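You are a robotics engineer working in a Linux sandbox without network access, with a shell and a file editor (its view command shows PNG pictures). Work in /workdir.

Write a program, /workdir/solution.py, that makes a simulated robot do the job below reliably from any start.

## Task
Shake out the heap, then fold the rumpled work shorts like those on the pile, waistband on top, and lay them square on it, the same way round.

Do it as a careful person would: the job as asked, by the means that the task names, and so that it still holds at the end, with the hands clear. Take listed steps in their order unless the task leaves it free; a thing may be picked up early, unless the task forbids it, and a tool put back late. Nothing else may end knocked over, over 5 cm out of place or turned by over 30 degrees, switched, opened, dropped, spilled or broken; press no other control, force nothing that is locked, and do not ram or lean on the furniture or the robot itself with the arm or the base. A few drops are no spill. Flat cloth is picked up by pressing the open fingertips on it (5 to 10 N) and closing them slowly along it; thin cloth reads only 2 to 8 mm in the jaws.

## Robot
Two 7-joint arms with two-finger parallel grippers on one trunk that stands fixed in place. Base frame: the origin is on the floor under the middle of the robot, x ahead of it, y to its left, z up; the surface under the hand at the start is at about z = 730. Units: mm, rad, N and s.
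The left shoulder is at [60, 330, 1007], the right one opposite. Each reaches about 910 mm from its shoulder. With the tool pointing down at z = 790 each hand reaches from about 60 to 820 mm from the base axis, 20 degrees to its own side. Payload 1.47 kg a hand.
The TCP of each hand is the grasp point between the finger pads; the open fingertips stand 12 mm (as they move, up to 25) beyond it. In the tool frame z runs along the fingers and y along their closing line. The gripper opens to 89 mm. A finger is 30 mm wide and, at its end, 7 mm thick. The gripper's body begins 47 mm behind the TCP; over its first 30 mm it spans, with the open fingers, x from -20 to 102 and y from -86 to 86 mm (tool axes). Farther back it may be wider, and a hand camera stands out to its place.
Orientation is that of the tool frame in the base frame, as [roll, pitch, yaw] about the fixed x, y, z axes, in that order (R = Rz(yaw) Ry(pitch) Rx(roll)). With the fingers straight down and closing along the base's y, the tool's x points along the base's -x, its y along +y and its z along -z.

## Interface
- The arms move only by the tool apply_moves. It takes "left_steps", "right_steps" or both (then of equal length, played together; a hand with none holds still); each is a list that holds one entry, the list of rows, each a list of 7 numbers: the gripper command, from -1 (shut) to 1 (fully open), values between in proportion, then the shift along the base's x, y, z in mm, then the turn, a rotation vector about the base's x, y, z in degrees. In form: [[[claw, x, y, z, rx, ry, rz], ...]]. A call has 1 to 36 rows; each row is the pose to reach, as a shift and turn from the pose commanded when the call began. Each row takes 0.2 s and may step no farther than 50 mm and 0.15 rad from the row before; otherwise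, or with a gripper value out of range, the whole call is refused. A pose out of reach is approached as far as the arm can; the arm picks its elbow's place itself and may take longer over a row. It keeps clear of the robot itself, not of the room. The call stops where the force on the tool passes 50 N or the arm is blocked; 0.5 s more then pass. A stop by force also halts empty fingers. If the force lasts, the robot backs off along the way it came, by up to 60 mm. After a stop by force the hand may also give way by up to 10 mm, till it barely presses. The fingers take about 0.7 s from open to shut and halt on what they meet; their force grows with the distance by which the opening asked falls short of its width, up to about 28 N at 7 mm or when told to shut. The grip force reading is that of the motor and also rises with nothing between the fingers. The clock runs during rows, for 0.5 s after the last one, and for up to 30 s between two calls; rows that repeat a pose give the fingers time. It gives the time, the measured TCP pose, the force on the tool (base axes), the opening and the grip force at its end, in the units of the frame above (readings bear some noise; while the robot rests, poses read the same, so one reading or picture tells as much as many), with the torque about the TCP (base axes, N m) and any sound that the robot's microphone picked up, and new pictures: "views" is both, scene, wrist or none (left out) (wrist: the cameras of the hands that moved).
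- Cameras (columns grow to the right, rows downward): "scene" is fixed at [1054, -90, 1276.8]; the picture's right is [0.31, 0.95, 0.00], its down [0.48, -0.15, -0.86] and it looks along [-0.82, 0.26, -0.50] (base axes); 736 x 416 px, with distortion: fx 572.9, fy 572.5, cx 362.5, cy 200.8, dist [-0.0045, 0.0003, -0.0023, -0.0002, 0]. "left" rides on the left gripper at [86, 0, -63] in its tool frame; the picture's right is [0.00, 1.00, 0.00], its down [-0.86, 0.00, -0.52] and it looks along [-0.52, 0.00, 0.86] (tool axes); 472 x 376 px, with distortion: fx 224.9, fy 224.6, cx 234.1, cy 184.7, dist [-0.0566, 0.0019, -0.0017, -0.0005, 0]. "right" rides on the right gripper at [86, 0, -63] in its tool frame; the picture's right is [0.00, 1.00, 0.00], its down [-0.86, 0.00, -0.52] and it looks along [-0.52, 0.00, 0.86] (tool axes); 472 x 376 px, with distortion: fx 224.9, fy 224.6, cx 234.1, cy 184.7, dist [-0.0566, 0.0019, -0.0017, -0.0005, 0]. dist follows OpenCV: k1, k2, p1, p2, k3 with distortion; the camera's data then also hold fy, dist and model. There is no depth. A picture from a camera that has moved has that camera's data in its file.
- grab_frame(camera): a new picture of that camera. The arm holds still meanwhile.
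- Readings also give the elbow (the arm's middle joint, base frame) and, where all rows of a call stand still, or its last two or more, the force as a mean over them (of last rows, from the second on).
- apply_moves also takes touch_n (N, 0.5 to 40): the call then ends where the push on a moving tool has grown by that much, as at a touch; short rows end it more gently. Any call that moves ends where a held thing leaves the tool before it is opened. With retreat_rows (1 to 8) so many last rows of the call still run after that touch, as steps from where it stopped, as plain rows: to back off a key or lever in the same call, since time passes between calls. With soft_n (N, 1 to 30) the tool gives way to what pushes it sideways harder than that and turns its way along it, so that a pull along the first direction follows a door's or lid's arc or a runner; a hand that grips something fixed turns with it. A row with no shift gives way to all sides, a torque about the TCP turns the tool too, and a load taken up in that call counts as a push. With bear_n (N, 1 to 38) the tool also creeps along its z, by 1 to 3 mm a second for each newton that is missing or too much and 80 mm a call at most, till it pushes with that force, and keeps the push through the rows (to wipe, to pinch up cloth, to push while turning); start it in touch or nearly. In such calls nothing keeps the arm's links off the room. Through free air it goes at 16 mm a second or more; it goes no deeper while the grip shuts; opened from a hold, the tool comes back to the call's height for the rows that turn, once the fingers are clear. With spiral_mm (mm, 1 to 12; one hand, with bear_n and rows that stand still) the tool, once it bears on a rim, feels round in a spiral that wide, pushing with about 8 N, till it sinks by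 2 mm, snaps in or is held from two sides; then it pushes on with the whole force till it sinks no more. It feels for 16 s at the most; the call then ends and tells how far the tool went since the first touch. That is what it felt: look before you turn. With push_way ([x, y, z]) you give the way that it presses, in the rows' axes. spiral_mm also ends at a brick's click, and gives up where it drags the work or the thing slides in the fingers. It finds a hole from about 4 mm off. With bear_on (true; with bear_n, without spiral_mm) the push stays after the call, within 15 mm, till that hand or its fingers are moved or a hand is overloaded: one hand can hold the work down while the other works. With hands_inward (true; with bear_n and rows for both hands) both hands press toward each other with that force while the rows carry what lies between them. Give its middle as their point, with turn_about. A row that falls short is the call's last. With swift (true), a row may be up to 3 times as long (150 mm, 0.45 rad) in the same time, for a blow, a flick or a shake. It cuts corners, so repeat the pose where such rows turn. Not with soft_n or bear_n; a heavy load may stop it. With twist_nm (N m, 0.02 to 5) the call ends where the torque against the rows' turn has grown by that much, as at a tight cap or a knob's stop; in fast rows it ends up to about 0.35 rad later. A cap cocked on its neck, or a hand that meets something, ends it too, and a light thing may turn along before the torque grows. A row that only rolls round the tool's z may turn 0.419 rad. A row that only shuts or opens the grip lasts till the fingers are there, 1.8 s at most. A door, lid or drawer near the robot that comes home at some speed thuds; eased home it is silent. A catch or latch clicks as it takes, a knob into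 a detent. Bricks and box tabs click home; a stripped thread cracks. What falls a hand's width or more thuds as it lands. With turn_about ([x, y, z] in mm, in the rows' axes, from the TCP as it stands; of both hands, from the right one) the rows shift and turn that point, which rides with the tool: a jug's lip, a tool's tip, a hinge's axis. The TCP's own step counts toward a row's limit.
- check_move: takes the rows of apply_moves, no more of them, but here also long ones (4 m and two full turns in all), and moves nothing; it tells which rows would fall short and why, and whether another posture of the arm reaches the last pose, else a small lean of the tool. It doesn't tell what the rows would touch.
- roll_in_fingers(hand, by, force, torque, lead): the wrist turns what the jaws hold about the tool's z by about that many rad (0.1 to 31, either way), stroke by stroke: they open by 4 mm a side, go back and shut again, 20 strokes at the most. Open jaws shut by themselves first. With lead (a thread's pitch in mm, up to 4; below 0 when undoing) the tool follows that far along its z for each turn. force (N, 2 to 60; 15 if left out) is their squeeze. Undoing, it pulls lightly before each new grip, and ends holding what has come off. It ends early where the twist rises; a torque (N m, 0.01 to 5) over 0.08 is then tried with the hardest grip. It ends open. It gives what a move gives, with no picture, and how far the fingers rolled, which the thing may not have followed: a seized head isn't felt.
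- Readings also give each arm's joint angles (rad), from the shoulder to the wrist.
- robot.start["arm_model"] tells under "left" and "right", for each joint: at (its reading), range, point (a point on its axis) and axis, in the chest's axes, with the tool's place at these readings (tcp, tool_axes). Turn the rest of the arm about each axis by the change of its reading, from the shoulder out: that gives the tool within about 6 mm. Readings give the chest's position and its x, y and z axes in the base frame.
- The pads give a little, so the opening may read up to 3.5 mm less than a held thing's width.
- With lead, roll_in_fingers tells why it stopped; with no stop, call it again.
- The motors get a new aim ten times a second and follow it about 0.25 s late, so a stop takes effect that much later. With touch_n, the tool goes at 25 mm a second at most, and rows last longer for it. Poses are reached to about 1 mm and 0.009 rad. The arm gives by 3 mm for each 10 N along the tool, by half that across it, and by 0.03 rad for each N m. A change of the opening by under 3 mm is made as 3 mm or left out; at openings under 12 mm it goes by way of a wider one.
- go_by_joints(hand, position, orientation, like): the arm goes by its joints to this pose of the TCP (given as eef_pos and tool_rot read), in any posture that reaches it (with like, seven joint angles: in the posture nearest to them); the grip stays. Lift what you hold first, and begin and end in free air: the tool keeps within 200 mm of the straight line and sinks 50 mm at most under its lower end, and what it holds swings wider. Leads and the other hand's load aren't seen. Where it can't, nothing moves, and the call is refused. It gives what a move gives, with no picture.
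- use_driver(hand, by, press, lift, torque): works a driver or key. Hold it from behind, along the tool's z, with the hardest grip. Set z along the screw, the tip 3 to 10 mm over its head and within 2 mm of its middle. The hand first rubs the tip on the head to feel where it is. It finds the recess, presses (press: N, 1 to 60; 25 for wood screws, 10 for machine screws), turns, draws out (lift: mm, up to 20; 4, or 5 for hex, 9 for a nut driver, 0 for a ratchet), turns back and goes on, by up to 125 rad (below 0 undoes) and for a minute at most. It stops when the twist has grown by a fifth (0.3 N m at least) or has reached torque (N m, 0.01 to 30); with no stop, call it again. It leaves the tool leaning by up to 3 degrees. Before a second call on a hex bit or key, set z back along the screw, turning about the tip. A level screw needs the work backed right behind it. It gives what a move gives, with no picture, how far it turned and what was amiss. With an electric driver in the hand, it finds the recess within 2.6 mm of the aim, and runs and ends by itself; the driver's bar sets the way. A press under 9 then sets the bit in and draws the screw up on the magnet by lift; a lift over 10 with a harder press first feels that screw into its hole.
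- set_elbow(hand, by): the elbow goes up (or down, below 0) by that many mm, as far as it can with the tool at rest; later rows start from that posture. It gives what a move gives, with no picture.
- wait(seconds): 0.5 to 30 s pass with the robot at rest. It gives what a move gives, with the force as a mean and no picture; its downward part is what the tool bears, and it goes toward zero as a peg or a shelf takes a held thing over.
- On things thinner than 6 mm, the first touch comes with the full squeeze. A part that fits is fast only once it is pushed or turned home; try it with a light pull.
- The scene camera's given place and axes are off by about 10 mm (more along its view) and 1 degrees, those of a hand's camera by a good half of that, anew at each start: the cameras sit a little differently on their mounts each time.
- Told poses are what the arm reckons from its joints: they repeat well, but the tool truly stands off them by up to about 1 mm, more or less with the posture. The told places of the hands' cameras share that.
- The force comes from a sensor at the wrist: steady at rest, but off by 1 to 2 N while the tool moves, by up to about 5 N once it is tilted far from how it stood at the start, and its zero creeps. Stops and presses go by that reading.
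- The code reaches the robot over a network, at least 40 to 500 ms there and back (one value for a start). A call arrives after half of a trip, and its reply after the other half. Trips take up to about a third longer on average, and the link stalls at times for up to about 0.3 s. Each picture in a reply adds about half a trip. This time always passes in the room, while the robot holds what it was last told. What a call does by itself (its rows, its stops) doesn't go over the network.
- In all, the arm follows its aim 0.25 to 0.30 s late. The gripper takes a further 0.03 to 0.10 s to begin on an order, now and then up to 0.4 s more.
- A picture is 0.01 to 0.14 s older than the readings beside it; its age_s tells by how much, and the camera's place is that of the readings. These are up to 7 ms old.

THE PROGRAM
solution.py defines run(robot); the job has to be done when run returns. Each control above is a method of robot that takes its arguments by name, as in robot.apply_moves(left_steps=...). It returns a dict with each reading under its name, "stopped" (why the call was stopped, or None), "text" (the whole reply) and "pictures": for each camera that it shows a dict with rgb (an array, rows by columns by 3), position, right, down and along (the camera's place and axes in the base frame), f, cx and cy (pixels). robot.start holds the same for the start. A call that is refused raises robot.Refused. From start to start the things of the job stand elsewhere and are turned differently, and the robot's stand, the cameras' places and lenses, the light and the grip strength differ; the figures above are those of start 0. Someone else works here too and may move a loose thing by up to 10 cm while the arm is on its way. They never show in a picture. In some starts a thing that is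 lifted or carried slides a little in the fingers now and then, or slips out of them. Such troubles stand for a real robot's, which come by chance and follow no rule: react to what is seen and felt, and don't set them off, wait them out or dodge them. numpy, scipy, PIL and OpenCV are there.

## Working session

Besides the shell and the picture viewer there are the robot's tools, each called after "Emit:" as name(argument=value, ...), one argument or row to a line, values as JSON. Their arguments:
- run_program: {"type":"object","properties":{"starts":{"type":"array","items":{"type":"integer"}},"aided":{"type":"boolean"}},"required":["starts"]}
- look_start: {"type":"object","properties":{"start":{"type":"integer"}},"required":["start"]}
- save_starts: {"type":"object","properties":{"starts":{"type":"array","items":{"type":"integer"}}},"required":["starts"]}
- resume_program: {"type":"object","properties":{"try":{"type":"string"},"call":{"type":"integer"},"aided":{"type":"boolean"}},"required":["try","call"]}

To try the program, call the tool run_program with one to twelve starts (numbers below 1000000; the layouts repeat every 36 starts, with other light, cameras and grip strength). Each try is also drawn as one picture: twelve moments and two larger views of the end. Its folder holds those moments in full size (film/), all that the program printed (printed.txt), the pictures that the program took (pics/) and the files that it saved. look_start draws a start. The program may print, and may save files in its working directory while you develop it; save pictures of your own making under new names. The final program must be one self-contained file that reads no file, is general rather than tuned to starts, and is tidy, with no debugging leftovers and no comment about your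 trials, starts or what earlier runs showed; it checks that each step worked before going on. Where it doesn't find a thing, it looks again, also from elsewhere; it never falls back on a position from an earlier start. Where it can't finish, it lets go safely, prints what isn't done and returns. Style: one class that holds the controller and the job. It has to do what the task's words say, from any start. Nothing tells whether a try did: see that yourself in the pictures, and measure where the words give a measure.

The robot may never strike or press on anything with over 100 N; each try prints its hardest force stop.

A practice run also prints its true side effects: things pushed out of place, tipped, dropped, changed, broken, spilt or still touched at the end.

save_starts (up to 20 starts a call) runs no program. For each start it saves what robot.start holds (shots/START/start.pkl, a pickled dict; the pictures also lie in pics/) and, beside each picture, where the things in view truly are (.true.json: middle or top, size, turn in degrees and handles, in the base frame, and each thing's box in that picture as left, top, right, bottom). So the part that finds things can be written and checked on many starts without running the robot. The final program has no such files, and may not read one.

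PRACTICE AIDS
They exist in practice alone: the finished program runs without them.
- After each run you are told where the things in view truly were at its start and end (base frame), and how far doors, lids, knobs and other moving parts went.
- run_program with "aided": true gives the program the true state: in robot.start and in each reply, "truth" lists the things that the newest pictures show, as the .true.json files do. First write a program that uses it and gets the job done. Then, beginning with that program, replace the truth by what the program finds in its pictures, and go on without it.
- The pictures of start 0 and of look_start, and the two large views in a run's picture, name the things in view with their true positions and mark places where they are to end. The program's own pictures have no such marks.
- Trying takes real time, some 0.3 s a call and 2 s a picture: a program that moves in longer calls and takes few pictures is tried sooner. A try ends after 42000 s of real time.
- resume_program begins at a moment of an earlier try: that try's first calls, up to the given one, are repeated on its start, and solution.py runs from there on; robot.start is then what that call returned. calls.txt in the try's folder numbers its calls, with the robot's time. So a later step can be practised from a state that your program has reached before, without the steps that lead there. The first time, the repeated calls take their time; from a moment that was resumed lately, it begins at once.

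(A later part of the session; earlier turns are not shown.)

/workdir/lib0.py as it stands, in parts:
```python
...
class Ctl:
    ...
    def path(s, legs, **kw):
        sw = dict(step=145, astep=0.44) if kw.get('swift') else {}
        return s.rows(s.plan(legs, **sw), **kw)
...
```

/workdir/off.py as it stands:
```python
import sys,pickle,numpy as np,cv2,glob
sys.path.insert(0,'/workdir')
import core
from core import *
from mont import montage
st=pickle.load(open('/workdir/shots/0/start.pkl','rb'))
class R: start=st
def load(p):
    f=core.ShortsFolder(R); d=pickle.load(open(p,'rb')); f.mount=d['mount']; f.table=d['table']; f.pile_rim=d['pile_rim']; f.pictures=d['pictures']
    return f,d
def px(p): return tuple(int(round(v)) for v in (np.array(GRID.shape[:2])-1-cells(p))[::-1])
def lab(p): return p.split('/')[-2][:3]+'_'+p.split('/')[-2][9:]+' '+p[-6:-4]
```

```bash
cd /workdir && cat dev.py exp.py fin.py tops.py mont.py; for d in runs/025_*; do echo "#### $d"; grep '^==' $d/log.txt | cut -c1-200 | grep -E 'variant|final|took|half fit|flat fit|history' ; done
```

```text
import os, pickle, time, json
class Tap:
    def __init__(s, robot, owner):
        s.r = robot; s.start = robot.start; s.Refused = robot.Refused; s.n = 0; s.o = owner; s.truth = None; s.pile = None; s.t0 = time.time()
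    def __getattr__(s, name):
        def call(**kw):
            t0 = time.time(); s.n += 1
            try: l = getattr(s.r, name)(**kw)
            except s.Refused as e:
                s.o.log('REFUSED', s.n, name, e); raise
            if name == 'check_move': return l
            for t in l.get('truth') or []:
                if t['name'] == 'blue work shorts': s.truth = t
                if t['name'].startswith('folded') and t['centre'][2] > 759: s.pile = t
            if 't' not in l: return l
            notes = [x[:170] for x in l['text'].split('\n') if (':' not in x[:26] and not x.startswith(('left joints', 'right joints'))) or 'sound' in x]
            opts = {k: v for k, v in kw.items() if not k.endswith('_steps') and k not in ('views', 'like', 'position', 'orientation')}
            notes = [x for x in notes if not x.startswith('hardest')]
            s.o.log('#%d' % s.n, name[:5], opts or '', 't%.1f' % l['t'], 'r%.0f' % (time.time()-t0), *['%s%s F%s w%s/%.0f e%d q%s' % (h[0], np.round(l[h+'_eef_pos']).astype(int).tolist(), l[h+'_wrist_force'], l[h+'_width'], l[h+'_finger_force'], l[h+'_elbow'][1], np.round(np.array(l[h+'_joint angles'])[[2,4,6]], 1).tolist()) for h in HANDS if h+'_steps' in kw or kw.get('hand') == h], *notes)
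            if any(t['name'] == 'blue work shorts' for t in l.get('truth') or []): s.o.log('   true', s.o.brief())
            return l
        return call

class Dev(ShortsFolder):
    KEEP = ('robot', 'reading')
    def __init__(s, robot, state=None):
        s.k = 0
        tap = Tap(robot, s)
        if state is None: super().__init__(tap)
        else:
            s.__dict__.update(pickle.load(open(state, 'rb'))); s.robot = tap; s.reading = robot.start; tap.n = s.calls
    def log(s, *a):
        with open('log.txt', 'a') as f: print(*a, file=f)
    def note(s, *a):
        s.log('==', *a); print(*a, flush=True)
    def save(s, tag=''):
        s.calls = s.robot.n
        pickle.dump({k: v for k, v in s.__dict__.items() if k not in s.KEEP}, open('state_%d.pkl' % s.calls, 'wb'))
        s.log('== saved', tag, 'call', s.calls, s.robot.truth and s.robot.truth['centre'], s.robot.pile and s.robot.pile['centre'], s.pile.round())
    film = None; mask = None; drapes = 0; limit = 330; redo_until = 0
    def play(s, rows, **o):
        if s.film and o.get('views') == 'none' and 'bear_n' not in o: o['views'] = s.film
        return super().play(rows, **o)
    def filmed(s, kind, f, *a):
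        s.film = kind
        try: return f(*a)
        finally: s.film = None
    def advance(s):
        if s.reading['t'] > s.limit and s.history[-1] not in ('halved', 'take', 'waist'):
            s.survey(); s.draw('end', s.mask); raise Unfinished('time')
        s.save(' '.join(s.history[-3:]))
        return super().advance()
    def survey(s):
        s.mask = super().survey(); s.seen = s.pictures; s.polys = []
        return s.mask
    def waistband(s, mask):
        r = super().waistband(mask)
        if r[0] is not None: s.polys.append(r[0]); s.log('== band', round(np.linalg.norm(r[0][-1]-r[0][0])), r[2])
        return r
    def pinch(s, poses, *a, **k):
        tag = s.history[-1] if not s.stage else s.stage
        s.draw(tag, s.mask, [p[:2] for p in poses.values()], s.polys, pictures=s.seen); s.log('==', tag, [np.round(p).astype(int).tolist() for p in poses.values()])
        ok = super().pinch(poses, *a, **k)
        if not ok: s.log('== pinch failed')
        return ok
    stage = None
    def brief(s):
        t = s.robot.truth
        return t and (np.round(t['own_corners']+[t['neck']]).astype(int).tolist(), t['top_z'], t['lies_open'])
    def lies_flat(s, mask):
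        place, m = fit(FLAT, mask, [SLANT], s.edge); r = super().lies_flat(mask); s.polys.append(placed(FLAT, place))
        s.log('== flat fit', place.round(1).tolist(), s.overhangs(place).round(), np.percentile(abs(m), [50, 90, 100]).round(1), r is not None, s.brief()); return r
    def lies_halved(s, mask):
        place, m = fit(HALF, mask, [SLANT], s.edge); r = super().lies_halved(mask); s.polys.append(placed(HALF, place))
        s.log('== half fit', place.round(1), np.percentile(abs(m), [50, 90, 100]).round(1), r is not None, s.brief()); return r
    def lift_pair(s, *a):
        g = super().lift_pair(*a); s.log('== gap', round(g)); return g
    def fold_in_half(s, *a):
        s.stage = 'fold'
        try: return s.filmed('scene', super().fold_in_half, *a)
        finally: s.stage = None
    def drape_on_pile(s, *a):
        return s.filmed('both', super().drape_on_pile, *a)
    def shows_back(s, mask):
        r = super().shows_back(mask); t = s.robot.truth; c = np.array(t['own_corners']) if t else None
        s.log('== back', r, t and bool(np.cross((c[2]+c[3]-c[0]-c[1]), c[2]-c[3])[2] > 0)); return r
    def move_board(s, goal, *a):
        if goal is NEAR_SPOT: s.draw('halved', s.mask, [], s.polys, pictures=s.seen)
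        return super().move_board(goal, *a)
    def take_at_fold(s, mask, place):
        s.log('== sides', s.sides_at(mask, place, HOLD_AT), 'overhangs', s.overhangs(place).round())
        g = s.filmed('both', super().take_at_fold, mask, place); s.log('== took', g, s.reading['left_width'], s.reading['right_width']); return g
    tidy = True
    def tidy_up(s):
        if s.tidy: super().tidy_up()
    def put_down(s):
        s.log('== put down', s.holding); return super().put_down()
    def measure_packet(s):
        beyond, waist = super().measure_packet(); pile = s.pile; s.drapes += 1
        s.draw('final', None, [], [placed(PACKET, pile)], height=s.table+50)
        t = s.robot.truth; loc = lambda p: np.r_[placed(np.array(p[:2])-pile[:2], [0, 0, -pile[2]]), p[2]-774].round().astype(int).tolist()
        s.log('== final beyond', beyond.round(), 'waist', None if waist is None else waist[[0, -1]].round(), *(('top', t['top_z']-774, 'corners', [loc(p) for p in t['corners']], 'own', [loc(p) for p in t['own_corners']], 'neck', loc(t['neck'])) if t else ()))
        pictures = s.pictures; s.move({'left': s.rest_pose('left')})
        side = s.look(right=s.eye([*placed([0, -330], pile), s.table+230], pile[2]+80, 70*toward(pile[2]+80)))['right']
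        cv2.imwrite('side_%d.png' % s.drapes, side['rgb'][..., ::-1]); s.move({'right': s.rest_pose('right')}); s.pictures = pictures
        s.save('draped')
        return beyond, waist
    def lies_neatly(s):
        return super().lies_neatly() and s.reading['t'] > s.redo_until
    def draw(s, tag, mask=None, marks=(), polys=(), pictures=None, height=None):
        pictures = pictures or s.pictures
        tot = np.zeros(GRID.shape[:2]+(3,)); W = np.zeros(GRID.shape[:2])
        for p in pictures:
            c, sh = s.top_view(p, height or s.table+6); w = sh*(1e-12+ndimage.distance_transform_edt(sh)**3); tot += c*w[..., None]; W += w
        im = np.clip(tot/np.maximum(W, 1e-13)[..., None]*1.35, 0, 255).astype(np.uint8)
        px = lambda p: tuple(int(round(v)) for v in cells(p)[::-1])
        if mask is not None and mask.any():
            for p in outline(mask)[::4]: im[px(p)[::-1]] = (255, 255, 0)
        for poly in polys: cv2.polylines(im, [np.array([px(p) for p in poly])], True, (0, 255, 255), 1)
        t = s.robot.truth
        if t:
            for p, col in zip(t['own_corners']+[t['neck']], [(255, 0, 0), (255, 128, 0), (0, 255, 0), (0, 160, 0), (255, 255, 255)]): cv2.circle(im, px(p), 3, col, -1)
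        for p in marks: cv2.drawMarker(im, px(p), (255, 0, 255), cv2.MARKER_TILTED_CROSS, 10, 2)
        s.k += 1
        im = np.ascontiguousarray(im[::-1, ::-1, ::-1])
        cv2.putText(im, '%s c%d %s' % (tag, s.robot.n, t['lies_open'] if t else ''), (im.shape[1]-330, im.shape[0]-6), 0, 0.5, (255, 255, 255), 1, cv2.LINE_AA)
        cv2.imwrite('top_%02d.png' % s.k, im)
        pickle.dump(dict(mask=mask, truth=t, pictures=pictures, mount=s.mount, table=s.table, pile_rim=s.pile_rim, tag=tag, pile=s.pile, held=s.released, history=s.history, true_pile=s.robot.pile), open('top_%02d.pkl' % s.k, 'wb'))

STARTS = [0, 16, 9, 17, 19, 23, 8, 10, 18, 15, 24, 27]
def run(robot):
    global INSET, HAND_V, END_U, WIPE, TURNS, HOLD_AT, LAY_OVERHANG, SLANT
    n = STARTS.index(int(os.getcwd().split('start')[-1]))
    TURNS = 2 * (n % 2 == 0)
    LAY_OVERHANG, SLANT = ((20, -6), (6, -3))[n // 2 % 2]
    HOLD_AT, INSET, HAND_V, END_U = ((254, 26, 142, -110), (268, 34, 136, -118))[(n // 4 + n) % 2]
    WIPE = 42 if n % 3 == 0 else 15
    s = Dev(robot)
    s.log('== variant', TURNS, LAY_OVERHANG, SLANT, HOLD_AT, INSET, WIPE)
    s.work()
    print(' '.join(s.history), '| real', round(time.time()-s.robot.t0))
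# fin.py RUN tag starts... : crops of the tagged top views round the pile / half fold
import sys,glob,pickle,cv2,numpy as np
from mont import montage
run,tags=sys.argv[1],sys.argv[2].split(',')
ims=[];lab=[]
for s in sys.argv[3:] or sorted((d.split('start')[-1] for d in glob.glob('runs/%s_*'%run)),key=int):
    fs=sorted(glob.glob('runs/%s_start%s/top_*.pkl'%(run,s)))
    ds=[(f,pickle.load(open(f,'rb'))) for f in fs]
    for tag in tags:
        onpile=tag.endswith('*'); t=tag.rstrip('*')
        c=[(f,d) for f,d in ds if d['tag']==t and (d['mask'] is None)==onpile]
        if not c: continue
        f,d=c[-1]; im=cv2.imread(f[:-3]+'png')
        if onpile:
            r,q=int(439-(d['pile'][0]-140)/2),int(629-(d['pile'][1]+260)/2); im=im[r-110:r+110,q-110:q+110]
        else: im=im[120:400,385:575]
        ims.append(im); lab.append('%s %s'%(s,t))
n=len(ims); cols=4 if tags[0].endswith('*') and n<=12 else 6 if n<=12 else 8
cv2.imwrite('tmp/a.png',montage(ims,cols,min(1.7,1500/cols/ims[0].shape[1]),lab))
import sys,glob,cv2
from mont import montage
# tops.py scale cols dirs...
ims=[];lab=[]
sc,cols=float(sys.argv[1]),int(sys.argv[2])
for d in sys.argv[3:]:
    sel=None
    if ':' in d: d,sel=d.split(':')
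    fs=sorted(glob.glob(d+'/top_*.png'))
    if sel: fs=[fs[int(i)] for i in sel.split(',') if -len(fs)<=int(i)<len(fs)]
    for f in fs: ims.append(cv2.imread(f)[40:,210:]); lab.append(d.split('/')[-1]+' '+f[-6:-4])
cv2.imwrite('tmp/a.png',montage(ims,cols,sc,lab))
import sys, cv2, numpy as np
def montage(ims, cols, scale=1.0, labels=None):
    out=[]
    h=max(i.shape[0] for i in ims); w=max(i.shape[1] for i in ims)
    for k,i in enumerate(ims):
        if i.ndim==2: i=cv2.cvtColor(i,cv2.COLOR_GRAY2BGR)
        c=np.zeros((h,w,3),np.uint8); c[:i.shape[0],:i.shape[1]]=i
        c=cv2.resize(c,None,fx=scale,fy=scale,interpolation=cv2.INTER_AREA if scale<1 else cv2.INTER_CUBIC)
        if labels: cv2.putText(c,str(labels[k]),(4,16),0,0.5,(0,255,255),1,cv2.LINE_AA)
        out.append(c)
    while len(out)%cols: out.append(np.zeros_like(out[0]))
    return np.vstack([np.hstack(out[i:i+cols]) for i in range(0,len(out),cols)])
if __name__=='__main__':
    o,cols,scale=sys.argv[1],int(sys.argv[2]),float(sys.argv[3])
    fs=sys.argv[4:]
    cv2.imwrite(o,montage([cv2.imread(f) for f in fs],cols,scale,['/'.join(f.split('/')[-3::2]) for f in fs]))
#### runs/025_start0
== variant 2 20 -6 254 26 42
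== flat fit [736.4, 140.4, -6.6] [21. 24.] [ 3.8  8.8 21.4] True ([[309, 480, 747], [247, -100, 753], [709, -36, 743], [750, 314, 758], [731, 142, 732]], 766.0, 0.94)
== half fit [742.8 141.   -8.5] [ 5.7 11.7 15.6] True ([[263, -77, 743], [255, -113, 710], [709, -36, 743], [694, -22, 743], [730, 140, 737]], 767.0, 0.48)
== half fit [742.2 140.6  -8.9] [ 5.3 12.  17.5] True ([[263, -77, 743], [255, -113, 710], [709, -36, 743], [694, -22, 743], [730, 140, 737]], 767.0, 0.48)
== took 221.93961634977296 2.3 20.3
== final beyond [-2. -1. -1. -3.] waist [-5. -5.] top 3.0 corners [[-97, -498, -34], [319, -329, -23], [304, -141, -28], [-130, -200, -39]] own [[-91, -430, -32], [-90, -500, -22], [317, -328, -31], [
#### runs/025_start10
== variant 0 6 -3 254 26 15
== flat fit [734.1, 160.1, -2.6] [17. 36.] [ 2.8 14.3 40.2] True ([[250, -71, 739], [275, 488, 742], [733, 344, 732], [713, -17, 739], [736, 161, 733]], 756.0, 0.95)
== half fit [733.  151.6  -3.1] [ 3.1 20.4 42.3] True ([[254, -81, 731], [277, -71, 741], [705, -5, 773], [711, -13, 739], [732, 150, 748]], 777.0, 0.47)
== half fit [732.9 151.5  -3.3] [ 3.  20.  41.6] True ([[254, -81, 731], [277, -71, 741], [705, -5, 773], [711, -13, 739], [732, 150, 748]], 777.0, 0.47)
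== took 214.40178076576214 3.9 3.3
== final beyond [ 8. -7. 10. 25.] waist [-9.  1.] top 45.0 corners [[-136, -97, 9], [39, -104, 12], [132, 180, -3], [-126, 170, 13]] own [[44, -91, 17], [-8, -96, 14], [124, 25, 35], [141, 12, 3]] nec
#### runs/025_start15
== variant 0 20 -6 268 34 42
== flat fit [693.7, 174.7, -2.2] [ 7. 28.] [10.8 47.2 54.6] False ([[206, 10, 721], [288, 483, 743], [737, 316, 732], [675, 18, 732], [725, 134, 731]], 759.0, 0.88)
== flat fit [727.7, 142.1, -5.5] [23. 32.] [ 5.6 42.8 58.6] False ([[220, 20, 734], [282, 473, 743], [734, 318, 736], [680, 41, 732], [731, 142, 731]], 760.0, 0.85)
== flat fit [740.6, 142.8, -5.7] [21. 30.] [ 2.  11.  31.7] True ([[241, -90, 734], [298, 485, 743], [754, 317, 746], [712, -32, 741], [741, 135, 731]], 756.0, 0.94)
== half fit [738.3 130.3  -5.6] [ 3.1 24.8 42.6] False ([[241, -95, 721], [253, -107, 666], [717, -49, 751], [711, -30, 736], [735, 124, 749]], 760.0, 0.49)
#### runs/025_start16
== variant 0 20 -6 268 34 15
== flat fit [741.3, 135.3, -3.3] [37. 54.] [ 2.4 10.4 24.3] True ([[258, -83, 678], [289, 458, 746], [746, 312, 733], [719, -35, 744], [744, 133, 732]], 756.0, 0.91)
== half fit [7.235e+02 1.443e+02 4.000e-01] [ 2.7 14.8 29.3] True ([[256, -74, 660], [282, -120, 649], [708, -8, 770], [710, -23, 745], [724, 143, 741]], 770.0, 0.45)
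== half fit [7.241e+02 1.438e+02 1.000e-01] [ 2.7 14.9 27.6] True ([[256, -74, 660], [282, -120, 649], [708, -8, 770], [710, -23, 745], [724, 143, 741]], 770.0, 0.45)
== took 206.00036135596355 3.7 4.0
== final beyond [34. -5. 26. 55.] waist [27. 27.] top 44.0 corners [[-170, -75, -5], [125, -13, 8], [136, 234, -39], [-135, 182, 10]] own [[120, 38, 2], [-32, -129, 11], [114, -1, 18], [167, 135, -16]
#### runs/025_start17
== variant 0 6 -3 268 34 42
== flat fit [738.9, 161.9, 1.2] [34. 67.] [ 13.5  55.1 212.1] False ([[655, 92, 733], [248, 395, 744], [731, 346, 745], [728, -14, 741], [738, 160, 737]], 776.0, 0.65)
== flat fit [733.0, 163.6, -3.2] [11. 29.] [ 1.9 11.3 33.6] True ([[247, -86, 743], [276, 482, 744], [735, 344, 743], [711, -9, 739], [734, 157, 732]], 755.0, 0.96)
== half fit [728.3 151.3  -1.8] [ 3.5 28.4 50.9] False ([[248, -94, 718], [267, -106, 656], [718, -31, 744], [709, -9, 735], [725, 142, 751]], 758.0, 0.5)
#### runs/025_start18
== variant 2 20 -6 254 26 15
== flat fit [724.6, 140.5, -7.2] [14. 16.] [ 4.9 42.  58.4] False ([[210, 4, 735], [287, 483, 744], [741, 320, 744], [672, 38, 732], [727, 137, 732]], 763.0, 0.87)
== flat fit [738.8, 135.9, -6.2] [23. 28.] [ 2.3  9.9 22.8] True ([[305, 475, 748], [230, -97, 719], [709, -46, 731], [749, 309, 740], [740, 138, 733]], 759.0, 0.94)
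== half fit [735.3 132.9  -7.2] [ 2.1 15.7 19. ] True ([[247, -88, 737], [230, -98, 710], [707, -42, 731], [697, -18, 757], [737, 134, 742]], 771.0, 0.46)
== half fit [732.3 134.6  -5.9] [ 2.6 14.  24.7] True ([[247, -88, 737], [230, -98, 710], [707, -42, 731], [697, -18, 757], [737, 134, 742]], 771.0, 0.46)
== took 215.27146879229608 9.8 3.9
== final beyond [17. -5.  5. 14.] waist [-5. -5.] top 42.0 corners [[-133, -127, 20], [57, -138, 20], [130, 160, 18], [-146, 147, 16]] own [[28, -100, 5], [49, -142, 8], [133, -33, -3], [110, 16, 34]]
#### runs/025_start19
== variant 2 20 -6 268 34 15
== flat fit [726.0, 137.8, -8.1] [11. 11.] [ 4.1 39.6 60.7] False ([[208, 14, 734], [293, 491, 743], [746, 323, 753], [673, 24, 732], [728, 135, 732]], 766.0, 0.88)
== flat fit [730.4, 136.1, -8.4] [11. 10.] [17.6 65.5 74.5] False ([[219, 5, 737], [271, 375, 750], [747, 321, 760], [680, 39, 732], [731, 136, 732]], 761.0, 0.79)
== flat fit [769.3, 163.2, 8.6] [ 63. 122.] [ 28.8  82.7 106. ] False ([[488, -61, 757], [365, 347, 742], [748, 312, 734], [745, 17, 749], [685, 134, 731]], 784.0, 0.57)
#### runs/025_start23
== variant 0 20 -6 254 26 15
== flat fit [734.9, 132.9, -5.9] [29. 36.] [ 1.3  9.8 28.1] True ([[235, -93, 705], [294, 464, 741], [742, 317, 739], [705, -42, 743], [735, 135, 732]], 753.0, 0.94)
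== half fit [745.4 103.9  -9.9] [ 1.6 10.9 24.4] True ([[234, -91, 702], [253, -79, 749], [698, -68, 752], [704, -66, 736], [738, 97, 747]], 767.0, 0.46)
== half fit [745.6 103.5 -10.1] [ 1.6  9.4 24.3] True ([[234, -91, 702], [253, -79, 749], [698, -68, 752], [704, -66, 736], [738, 97, 747]], 767.0, 0.46)
== took 217.53395011592306 3.6 4.0
== final beyond [16. -5.  8. 24.] waist [33. 41.] top 42.0 corners [[-138, -110, 17], [35, -131, 13], [134, 160, 13], [-140, 160, 16]] own [[44, -119, 11], [6, -107, 2], [130, -7, 25], [128, -10, 9]] 
#### runs/025_start24
== variant 2 6 -3 254 26 15
== flat fit [706.0, 152.4, -11.0] [-18. -30.] [16.1 55.3 79.2] False ([[203, 23, 733], [279, 489, 752], [730, 341, 735], [655, 79, 737], [725, 157, 731]], 761.0, 0.83)
== flat fit [706.9, 156.9, -11.8] [-26. -42.] [20.8 61.  83.3] False ([[208, 51, 743], [275, 482, 751], [730, 349, 741], [659, 99, 736], [730, 170, 731]], 758.0, 0.82)
#### runs/025_start27
== variant 0 6 -3 268 34 15
== flat fit [728.8, 159.8, -2.9] [15. 34.] [ 1.7  8.8 25.5] True ([[246, -93, 709], [272, 471, 749], [732, 343, 742], [709, -15, 739], [730, 158, 734]], 759.0, 0.94)
== half fit [725.5 149.9  -2.6] [ 2.8 15.7 31.4] True ([[250, -85, 697], [260, -101, 672], [710, -30, 755], [706, -12, 738], [721, 144, 753]], 759.0, 0.48)
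== half fit [725.5 149.7  -2.7] [ 2.8 15.4 30.8] True ([[250, -85, 697], [260, -101, 672], [710, -30, 755], [706, -12, 738], [721, 144, 753]], 759.0, 0.48)
== took 206.26198288250447 7.2 4.0
== final beyond [27.  4. 17. 26.] waist [-5. 11.] top 35.0 corners [[-146, -126, 4], [146, -6, 21], [139, 182, -2], [-146, 157, -4]] own [[28, -104, 15], [-6, -145, 9], [143, 0, 27], [145, 18, 6]] nec
#### runs/025_start8
== variant 2 6 -3 268 34 42
#### runs/025_start9
== variant 2 6 -3 254 26 15
== flat fit [785.8, 237.0, 32.7] [ 47. 188.] [ 45.1 115.9 147.8] False ([[480, -19, 731], [327, 251, 733], [762, 340, 733], [693, 44, 734], [727, 180, 731]], 785.0, 0.58)
```

```bash
cd /workdir; python3 fin.py 025 'final*' && cp tmp/a.png tmp/b.png && python3 mont.py tmp/c.png 3 1.0 runs/025_start{0,10,16,18,23,27}/side_1.png; for d in runs/025_*; do echo "$d: $(tail -1 $d/printed.txt | cut -c1-200)"; done
```

```text
runs/025_start0: one one tips waist halved take | real 8624
runs/025_start10: one tips waist halved take | real 8735
runs/025_start15: one tips band band tips waist halved band | real 9552
runs/025_start16: one one tips tips waist halved take | real 11335
runs/025_start17: one tips band waist halved one band | real 9356
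runs/025_start18: one tips band one tips tips waist halved take | real 11705
runs/025_start19: one tips band band tips turn waist tips | real 10846
runs/025_start23: one tips waist halved take | real 8236
runs/025_start24: one one tips tips band band tips | real 10115
runs/025_start27: one one tips tips waist halved take | real 11383
runs/025_start8: one one tips tips turn tips tips | real 9913
runs/025_start9: one tips turn band one tips tips | real 9222
```

View /workdir/tmp/b.png

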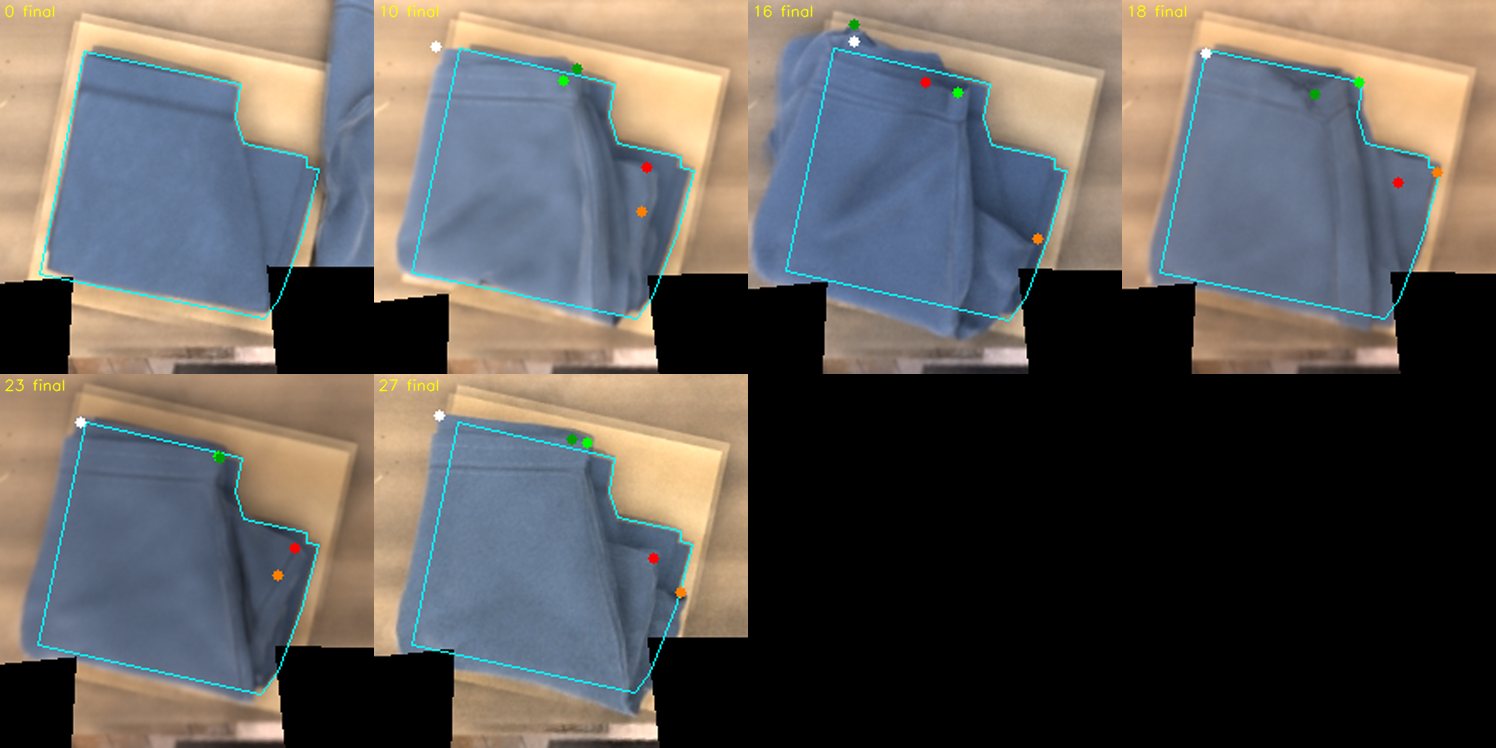

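View /workdir/tmp/c.png

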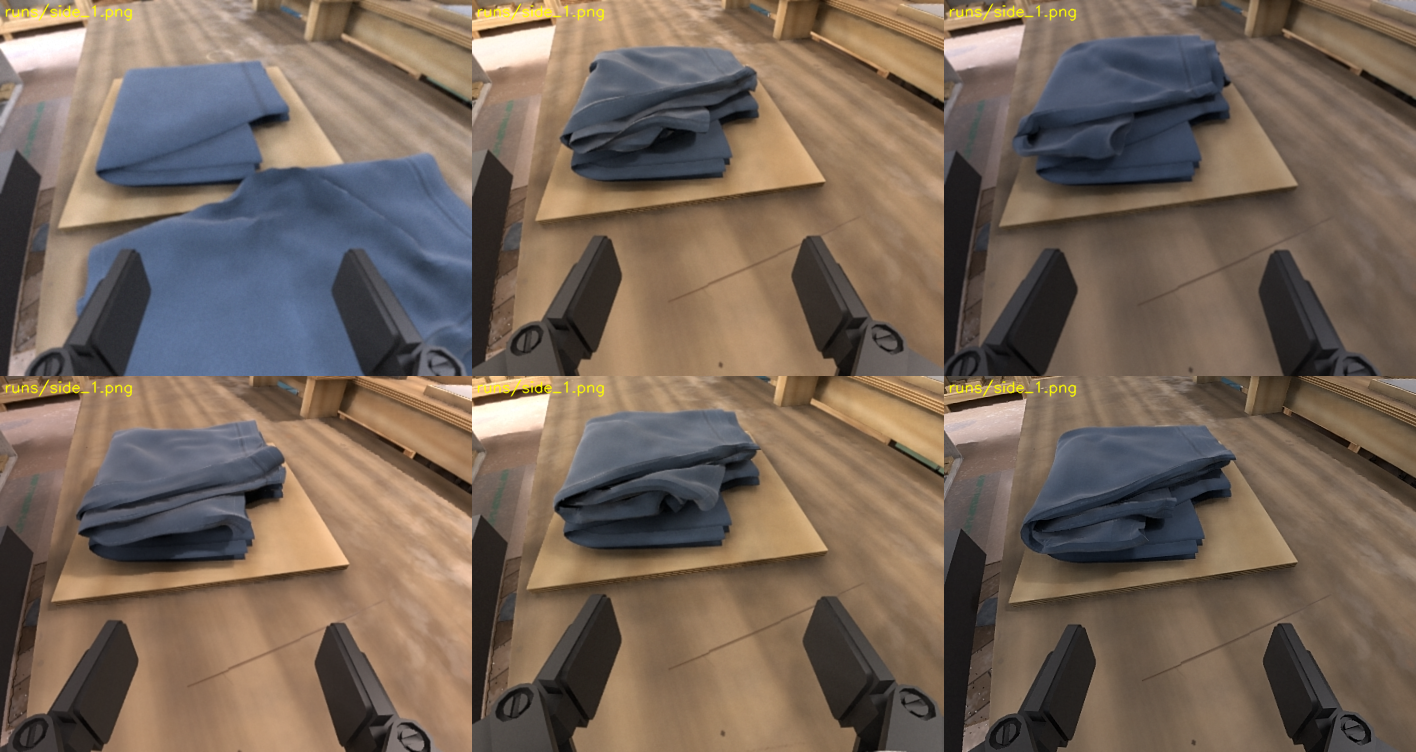

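```bash
cd /workdir && awk '/== sides/{p=1} p' runs/025_start0/log.txt | grep -v '^   true' | cut -c1-260 | head -40; grep '== final' runs/025_start*/log.txt | cut -c15-330
```

```text
== sides (np.float64(-270.0), np.float64(-7.0)) overhangs [9. 4.]
== take [[487, 150, 758, -9, 0, 0, -1]]
#134 apply  t326.1 r16 l[491, 174, 859] F[-0.2, 0.4, 0.5] w46.4/0 e309 q[0.3, -0.0, 0.2]
#135 apply  t327.1 r22 l[491, 174, 771] F[0.0, 0.3, 0.4] w46.4/0 e302 q[0.2, -0.1, 0.3]
#136 apply {'bear_n': np.float64(8.5)} t328.5 r79 l[491, 174, 759] F[-0.8, 0.4, 1.8] w46.4/0 e300 q[0.2, -0.1, 0.3]
#137 apply {'bear_n': np.float64(8.5)} t329.9 r85 l[491, 173, 756] F[-1.8, 0.0, 7.4] w47.3/1 e299 q[0.2, -0.1, 0.3]
#138 apply {'bear_n': np.float64(8.5)} t331.9 r119 l[490, 151, 761] F[-1.1, 2.0, 9.9] w3.2/28 e293 q[0.2, -0.2, 0.4]
#139 apply  t333.4 r95 l[487, 150, 780] F[-0.2, 0.3, 0.3] w2.3/28 e296 q[0.2, -0.1, 0.3]
#140 apply  t334.8 r95 l[483, 137, 761] F[0.0, 2.0, 5.8] w2.3/28 e289 q[0.2, -0.2, 0.4]
#141 apply  t338.6 r189 r[433, -185, 726] F[-2.2, 4.1, 4.5] w66.1/0 e-365 q[-0.1, 1.5, -1.5]
#142 apply  t340.1 r65 r[445, -106, 727] F[-2.1, 3.9, 4.3] w66.1/0 e-334 q[-0.0, 1.7, -1.5]
#143 apply  t341.3 r58 r[445, -106, 725] F[1.2, 7.8, -11.3] w20.3/28 e-333 q[-0.0, 1.7, -1.5]
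== took 221.93961634977296 2.3 20.3
#144 apply  t342.3 r43 l[481, 137, 767] F[-0.2, 0.9, 2.6] w2.3/28 e289 q[0.2, -0.2, 0.4] r[445, -106, 726] F[0.8, 5.5, -1.0] w20.3/27 e-328 q[-0.0, 1.7, -1.5] stopped in row 2 (right hand): the force on the tool passed its limit at 67 N (the readings are from 
#145 apply {'swift': True} t343.3 r39 l[484, 135, 759] F[-2.0, 0.5, 7.9] w2.3/28 e287 q[0.2, -0.2, 0.4] r[448, -101, 724] F[-5.7, -0.2, 17.2] w22.0/28 e-334 q[-0.0, 1.7, -1.5] stopped in row 2 (left hand): the force on the tool passed its limit at 50 N (the re
#146 apply  t344.4 r44 l[499, 169, 780] F[0.5, 2.2, 0.8] w2.3/28 e301 q[0.2, -0.1, 0.3] r[448, -99, 724] F[-3.1, 2.6, 7.9] w24.9/5 e-326 q[-0.0, 1.7, -1.5] stopped in row 3 (right hand): the force on the tool passed its limit at 74 N (the readings are from aft
#147 apply  t345.7 r47 l[510, 194, 798] F[0.6, 1.6, 1.2] w2.3/27 e308 q[0.2, -0.1, 0.2] r[450, -97, 726] F[-0.8, 1.8, 1.5] w29.3/3 e-321 q[0.0, 1.7, -1.4] stopped in row 4 (right hand): the force on the tool passed its limit at 76 N (the readings are from afte
#148 apply  t347.2 r64 l[499, 222, 800] F[0.1, 1.6, 0.4] w2.3/28 e315 q[0.2, -0.1, 0.1] r[450, -95, 728] F[-2.1, 2.1, 5.2] w33.6/0 e-315 q[0.0, 1.8, -1.4] stopped in row 5 (right hand): the force on the tool passed its limit at 64 N (the readings are from afte
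#149 apply  t348.7 r48 l[490, 252, 803] F[-0.3, -0.3, 0.2] w2.3/28 e322 q[0.2, -0.0, 0.0] r[448, -97, 728] F[-2.9, -0.5, 4.4] w22.0/28 e-310 q[0.0, 1.8, -1.4] stopped in row 5 (right hand): the force on the tool passed its limit at 61 N (the readings are from 
#150 apply  t351.1 r42 l[490, 251, 807] F[-0.4, 0.6, 0.5] w17.7/0 e321 q[0.2, -0.0, 0.0] r[448, -97, 728] F[-0.8, 0.0, -6.3] w22.0/17 e-310 q[0.0, 1.9, -1.5]
#151 apply  t352.4 r6 l[498, 291, 808] F[-0.4, 0.2, 0.3] w17.7/0 e328 q[0.2, -0.0, -0.1] r[441, -134, 733] F[-1.5, 3.0, 3.8] w17.7/0 e-327 q[-0.0, 1.8, -1.4] stopped in row 4 (right hand): the held thing left the tool; the commanded pose is now the measured on
#152 apply  t355.3 r10 l[512, 360, 1027] F[-0.3, 0.5, 0.4] w17.7/0 e330 q[0.1, 0.0, -0.2] r[427, -203, 953] F[0.6, -0.2, -0.4] w17.7/0 e-316 q[0.3, 0.1, 0.5]
#153 apply  t356.8 r6 r[481, -260, 1051] F[0.0, -0.1, 0.7] w88.7/0 e-321 q[0.2, 0.0, 0.1]
#154 apply  t358.6 r6 l[394, 466, 1089] F[-0.1, 0.4, 0.7] w88.7/0 e298 q[-0.2, 0.1, -0.4]
#155 apply  t360.2 r5 l[484, 378, 1107] F[-0.2, 0.1, 0.5] w88.7/0 e311 q[0.2, -0.1, -0.0]
== final beyond [-2. -1. -1. -3.] waist [-5. -5.] top 3.0 corners [[-97, -498, -34], [319, -329, -23], [304, -141, -28], [-130, -200, -39]] own [[-91, -430, -32], [-90, -500, -22], [317, -328, -31], [305, -304, -28]] neck [307, -151, -42]
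#156 apply  t361.8 r5 l[480, 480, 1100] F[-0.6, 0.2, 0.4] w88.7/0 e338 q[-0.0, 0.0, -0.3]
#157 apply  t366.4 r14 r[397, 130, 858] F[-1.6, 2.8, 4.7] w88.7/0 e-240 q[0.2, 2.7, -2.9]
#158 apply  t370.6 r13 r[480, -261, 1050] F[0.3, 0.1, 0.4] w88.7/0 e-321 q[0.1, 0.0, 0.1]
== saved draped call 158 [490.0, 123.0, 738.0] [451.0, 424.0, 766.0] [451. 426. -11.]
#159 apply  t371.4 r2 l[480, 480, 1100] F[-0.4, 0.8, 0.7] w88.7/0 e338 q[-0.0, 0.0, -0.3] r[480, -260, 1051] F[0.1, -0.2, 0.1] w88.7/0 e-321 q[0.2, 0.0, 0.1]
#160 apply  t375.4 r11 l[442, 210, 794] F[-0.4, 0.2, 0.7] w88.7/0 e311 q[0.2, -0.0, -1.4]
#161 apply {'touch_n': 5} t377.9 r51 l[442, 210, 747] F[-1.1, 1.4, 3.4] w88.7/0 e307 q[0.2, -0.1, -1.4]
#162 apply  t382.2 r189 l[516, 463, 748] F[-0.8, 0.8, 3.1] w89.3/1 e378 q[0.0, -0.0, -1.8]
#163 apply  t383.5 r29 l[516, 462, 876] F[-0.7, 0.5, 0.8] w88.7/0 e356 q[0.0, -0.0, -1.8]
#164 apply  t387.3 r12 l[395, 466, 1090] F[-0.5, 0.3, 0.5] w88.7/0 e257 q[0.0, 0.2, -0.6]
#165 apply  t388.9 r6 l[484, 378, 1107] F[0.1, 0.1, 0.7] w88.7/0 e286 q[0.4, -0.0, -0.1]
#166 apply  t395.5 r19 l[244, 625, 794] F[0.1, 0.6, 0.7] w88.7/0 e357 q[0.5, 0.1, 2.2]
#167 apply {'touch_n': 5} t398.0 r8 l[244, 625, 747] F[-0.3, 0.4, 0.3] w88.7/0 e412 q[0.4, -0.2, 2.4]
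#168 apply  t400.3 r51 l[355, 624, 747] F[-0.3, 0.5, 0.7] w88.7/0 e451 q[0.5, -0.3, 2.8]
0/log.txt:== final beyond [-2. -1. -1. -3.] waist [-5. -5.] top 3.0 corners [[-97, -498, -34], [319, -329, -23], [304, -141, -28], [-130, -200, -39]] own [[-91, -430, -32], [-90, -500, -22], [317, -328, -31], [305, -304, -28]] neck [307, -151, -42]
10/log.txt:== final beyond [ 8. -7. 10. 25.] waist [-9.  1.] top 45.0 corners [[-136, -97, 9], [39, -104, 12], [132, 180, -3], [-126, 170, 13]] own [[44, -91, 17], [-8, -96, 14], [124, 25, 35], [141, 12, 3]] neck [132, 180, -3]
16/log.txt:== final beyond [34. -5. 26. 55.] waist [27. 27.] top 44.0 corners [[-170, -75, -5], [125, -13, 8], [136, 234, -39], [-135, 182, 10]] own [[120, 38, 2], [-32, -129, 11], [114, -1, 18], [167, 135, -16]] neck [149, 132, 22]
18/log.txt:== final beyond [17. -5.  5. 14.] waist [-5. -5.] top 42.0 corners [[-133, -127, 20], [57, -138, 20], [130, 160, 18], [-146, 147, 16]] own [[28, -100, 5], [49, -142, 8], [133, -33, -3], [110, 16, 34]] neck [131, 151, 2]
23/log.txt:== final beyond [16. -5.  8. 24.] waist [33. 41.] top 42.0 corners [[-138, -110, 17], [35, -131, 13], [134, 160, 13], [-140, 160, 16]] own [[44, -119, 11], [6, -107, 2], [130, -7, 25], [128, -10, 9]] neck [134, 160, 13]
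27/log.txt:== final beyond [27.  4. 17. 26.] waist [-5. 11.] top 35.0 corners [[-146, -126, 4], [146, -6, 21], [139, 182, -2], [-146, 157, -4]] own [[28, -104, 15], [-6, -145, 9], [143, 0, 27], [145, 18, 6]] neck [140, 176, 6]
```

```bash
cd /workdir && python3 tmp/half.py 025 halved; cat tmp/half.py
```

```text
# half.py RUN : sharp rectified views of the half-folded shorts (tag 'take')
import sys; sys.path.insert(0,'/workdir')
from off import *
ims=[];lb=[]
for p in sorted(glob.glob('runs/%s_*/top_*.pkl'%sys.argv[1])):
    f,d=load(p)
    if d['tag']!=sys.argv[2] or d['mask'] is None: continue
    X,Y=np.meshgrid(np.arange(780,230,-1.),np.arange(210,-140,-1.),indexing='ij'); P=np.dstack([X,Y,np.full(X.shape,738.)])
    tot=0;W=0
    for pic in d['pictures']:
        u,v=f.project(pic,P); c=cv2.remap(pic['rgb'].astype(np.float32),u,v,cv2.INTER_CUBIC); sh=cv2.remap(f.clear_of_fingers(pic),u,v,cv2.INTER_NEAREST)>0
        w=sh*(1e-9+ndimage.distance_transform_edt(sh)**4); tot=tot+c*w[...,None]; W=W+w
    im=tot/np.maximum(W,1e-12)[...,None]; g=np.median(im[200:300,150:200]); im=np.ascontiguousarray(np.clip((im-g)*2.6+130,0,255).astype(np.uint8)[...,::-1])
    t=d['truth']
    if t:
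        for q,col in zip(t['own_corners']+[t['neck']],[(0,0,255),(0,128,255),(0,255,0),(0,160,0),(255,255,255)]):
            cv2.circle(im,(int(210-q[1]),int(780-q[0])),3,col,-1); cv2.putText(im,'%d'%(q[2]-730),(int(215-q[1]),int(780-q[0])),0,.5,col,1)
    ims.append(im); lb.append(lab(p))
cv2.imwrite('tmp/a.png',montage(ims,min(len(ims),4 if len(ims)<=8 else 6),1.05 if len(ims)<=8 else .72,lb))
```

View /workdir/tmp/a.png

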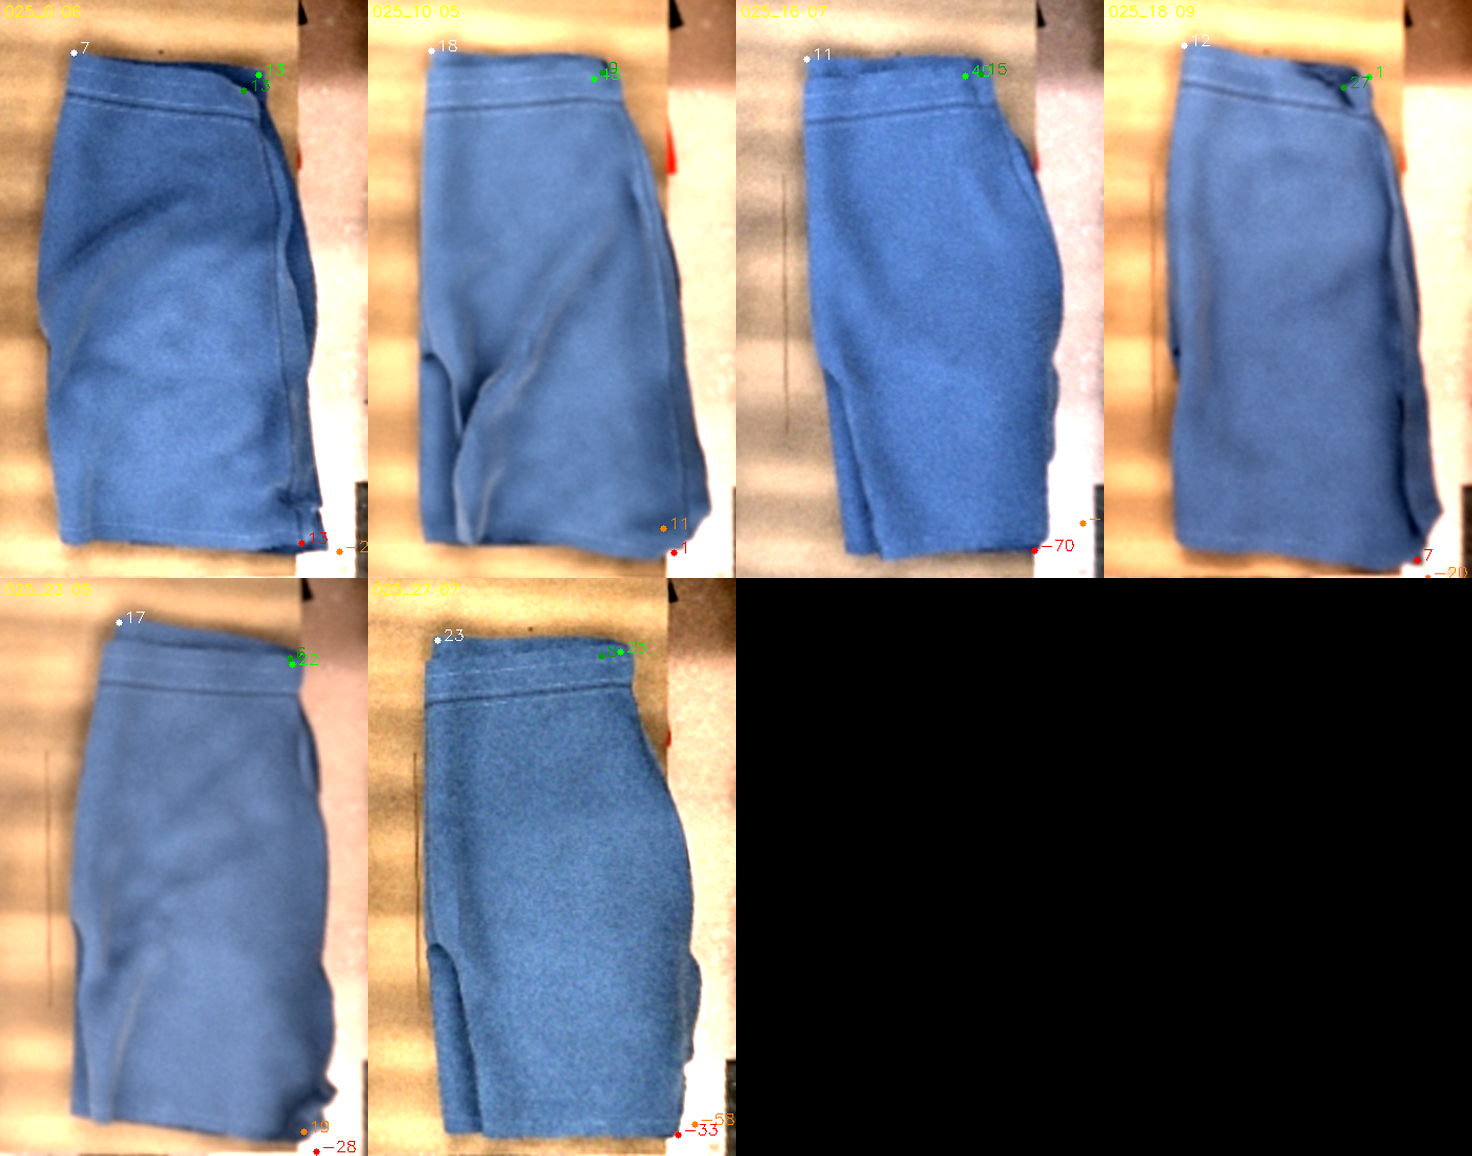

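```bash
cd /workdir && ls runs/025_start10 | tr '\n' ' '; echo; cat off.py; python3 - <<'E'
import pickle,glob,numpy as np,sys
sys.path.insert(0,'/workdir')
for d in sorted(glob.glob('runs/025_*')):
    fs=sorted(glob.glob(d+'/state_*.pkl'),key=lambda f:int(f.split('_')[-1][:-4]))
    s=pickle.load(open(fs[-1],'rb'))
    print(d,'edge',s['edge'],'table',round(s['table'],1),'home',s['home'].round(), 'mountL',s['mount']['left'].round())
for st in (10,18,23,27):
    for f in sorted(glob.glob('runs/025_start%d/top_*.pkl'%st)):
        d=pickle.load(open(f,'rb'))
        if d['tag']=='final': print(st,d['truth'],'\n  PILE',d['true_pile'])
E
```

```text
calls.txt film film.png log.txt pics printed.txt side_1.png solution.py state_106.pkl state_12.pkl state_138.pkl state_40.pkl state_57.pkl state_75.pkl state_88.pkl top_01.pkl top_01.png top_02.pkl top_02.png top_03.pkl top_03.png top_04.pkl top_04.png top_05.pkl top_05.png top_06.pkl top_06.png top_07.pkl top_07.png 
import sys,pickle,numpy as np,cv2,glob
sys.path.insert(0,'/workdir')
import core
from core import *
from mont import montage
st=pickle.load(open('/workdir/shots/0/start.pkl','rb'))
class R: start=st
def load(p):
    f=core.ShortsFolder(R); d=pickle.load(open(p,'rb')); f.mount=d['mount']; f.table=d['table']; f.pile_rim=d['pile_rim']; f.pictures=d['pictures']
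    return f,d
def px(p): return tuple(int(round(v)) for v in (np.array(GRID.shape[:2])-1-cells(p))[::-1])
def lab(p): return p.split('/')[-2][:3]+'_'+p.split('/')[-2][9:]+' '+p[-6:-4]
runs/025_start0 edge -76.0 table 730.3 home [552. 662.  11.] mountL [ 1. -2.  2. -2. -8.  9.]
runs/025_start10 edge -79.0 table 729.7 home [516. 605.  -1.] mountL [  2.   3.  -6. -15.  -8.  -8.]
runs/025_start15 edge -76.0 table 730.2 home [571. 634.  12.] mountL [ 3.  7. -3.  4.  5.  3.]
runs/025_start16 edge -80.0 table 730.3 home [554. 699.  -0.] mountL [ 0. -3.  6. -7.  0.  1.]
runs/025_start17 edge -78.0 table 730.4 home [535. 708. -12.] mountL [-2.  5.  0. -2. -2.  3.]
runs/025_start18 edge -80.0 table 730.0 home [503. 652.   6.] mountL [  0.   1.   3. -10.  -2.   7.]
runs/025_start19 edge -79.0 table 731.9 home [513. 681.  -5.] mountL [ 6.  4.  2.  3. -5. -6.]
runs/025_start23 edge -78.0 table 731.2 home [524. 668. -15.] mountL [ 3.  2. -9. -3.  2.  4.]
runs/025_start24 edge -80.0 table 731.0 home [578. 673.  18.] mountL [-1. -0. -7. -1.  6.  1.]
runs/025_start27 edge -79.0 table 730.5 home [568. 637. -13.] mountL [ 2. -2.  1.  8. 11. -4.]
runs/025_start8 edge -76.0 table 730.3 home [509. 690.  -8.] mountL [ -2.   1. -13.   5.  -9.  -8.]
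runs/025_start9 edge -79.0 table 730.6 home [597. 687.   6.] mountL [ 0.  4.  1. -3. -4.  8.]
10 {'name': 'blue work shorts', 'centre': [447.0, 476.0, 786.0], 'corners': [[301.0, 361.0, 783.0], [471.0, 319.0, 786.0], [620.0, 578.0, 771.0], [365.0, 621.0, 787.0]], 'top_z': 819.0, 'own_corners': [[478.0, 330.0, 791.0], [426.0, 336.0, 788.0], [580.0, 428.0, 809.0], [594.0, 411.0, 777.0]], 'lies_open': 0.29, 'neck': [620.0, 578.0, 771.0]} 
  PILE {'name': 'folded blue work shorts', 'centre': [456.0, 430.0, 766.0], 'size': [317.0, 278.0, 16.0], 'yaw': -101.0, 'tilt': 0, 'foot_top_z': [758.0, 774.0]}
18 {'name': 'blue work shorts', 'centre': [442.0, 454.0, 785.0], 'corners': [[298.0, 332.0, 794.0], [482.0, 283.0, 794.0], [613.0, 560.0, 792.0], [340.0, 603.0, 790.0]], 'top_z': 816.0, 'own_corners': [[461.0, 326.0, 779.0], [473.0, 281.0, 782.0], [578.0, 371.0, 771.0], [565.0, 423.0, 808.0]], 'lies_open': 0.32, 'neck': [612.0, 551.0, 776.0]} 
  PILE {'name': 'folded blue work shorts', 'centre': [453.0, 429.0, 766.0], 'size': [317.0, 278.0, 16.0], 'yaw': -101.0, 'tilt': 0, 'foot_top_z': [758.0, 774.0]}
23 {'name': 'blue work shorts', 'centre': [444.0, 465.0, 786.0], 'corners': [[297.0, 350.0, 791.0], [462.0, 293.0, 787.0], [620.0, 557.0, 787.0], [352.0, 615.0, 790.0]], 'top_z': 816.0, 'own_corners': [[473.0, 303.0, 785.0], [439.0, 323.0, 776.0], [581.0, 394.0, 799.0], [578.0, 392.0, 783.0]], 'lies_open': 0.31, 'neck': [620.0, 557.0, 787.0]} 
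  PILE {'name': 'folded blue work shorts', 'centre': [453.0, 427.0, 766.0], 'size': [317.0, 278.0, 16.0], 'yaw': -101.0, 'tilt': 0, 'foot_top_z': [758.0, 774.0]}
27 {'name': 'blue work shorts', 'centre': [440.0, 471.0, 784.0], 'corners': [[287.0, 335.0, 778.0], [597.0, 392.0, 795.0], [629.0, 577.0, 772.0], [345.0, 612.0, 770.0]], 'top_z': 809.0, 'own_corners': [[461.0, 320.0, 789.0], [420.0, 287.0, 783.0], [595.0, 398.0, 801.0], [601.0, 415.0, 780.0]], 'lies_open': 0.32, 'neck': [629.0, 571.0, 780.0]} 
  PILE {'name': 'folded blue work shorts', 'centre': [455.0, 427.0, 766.0], 'size': [317.0, 278.0, 16.0], 'yaw': -101.0, 'tilt': 0, 'foot_top_z': [758.0, 774.0]}
```

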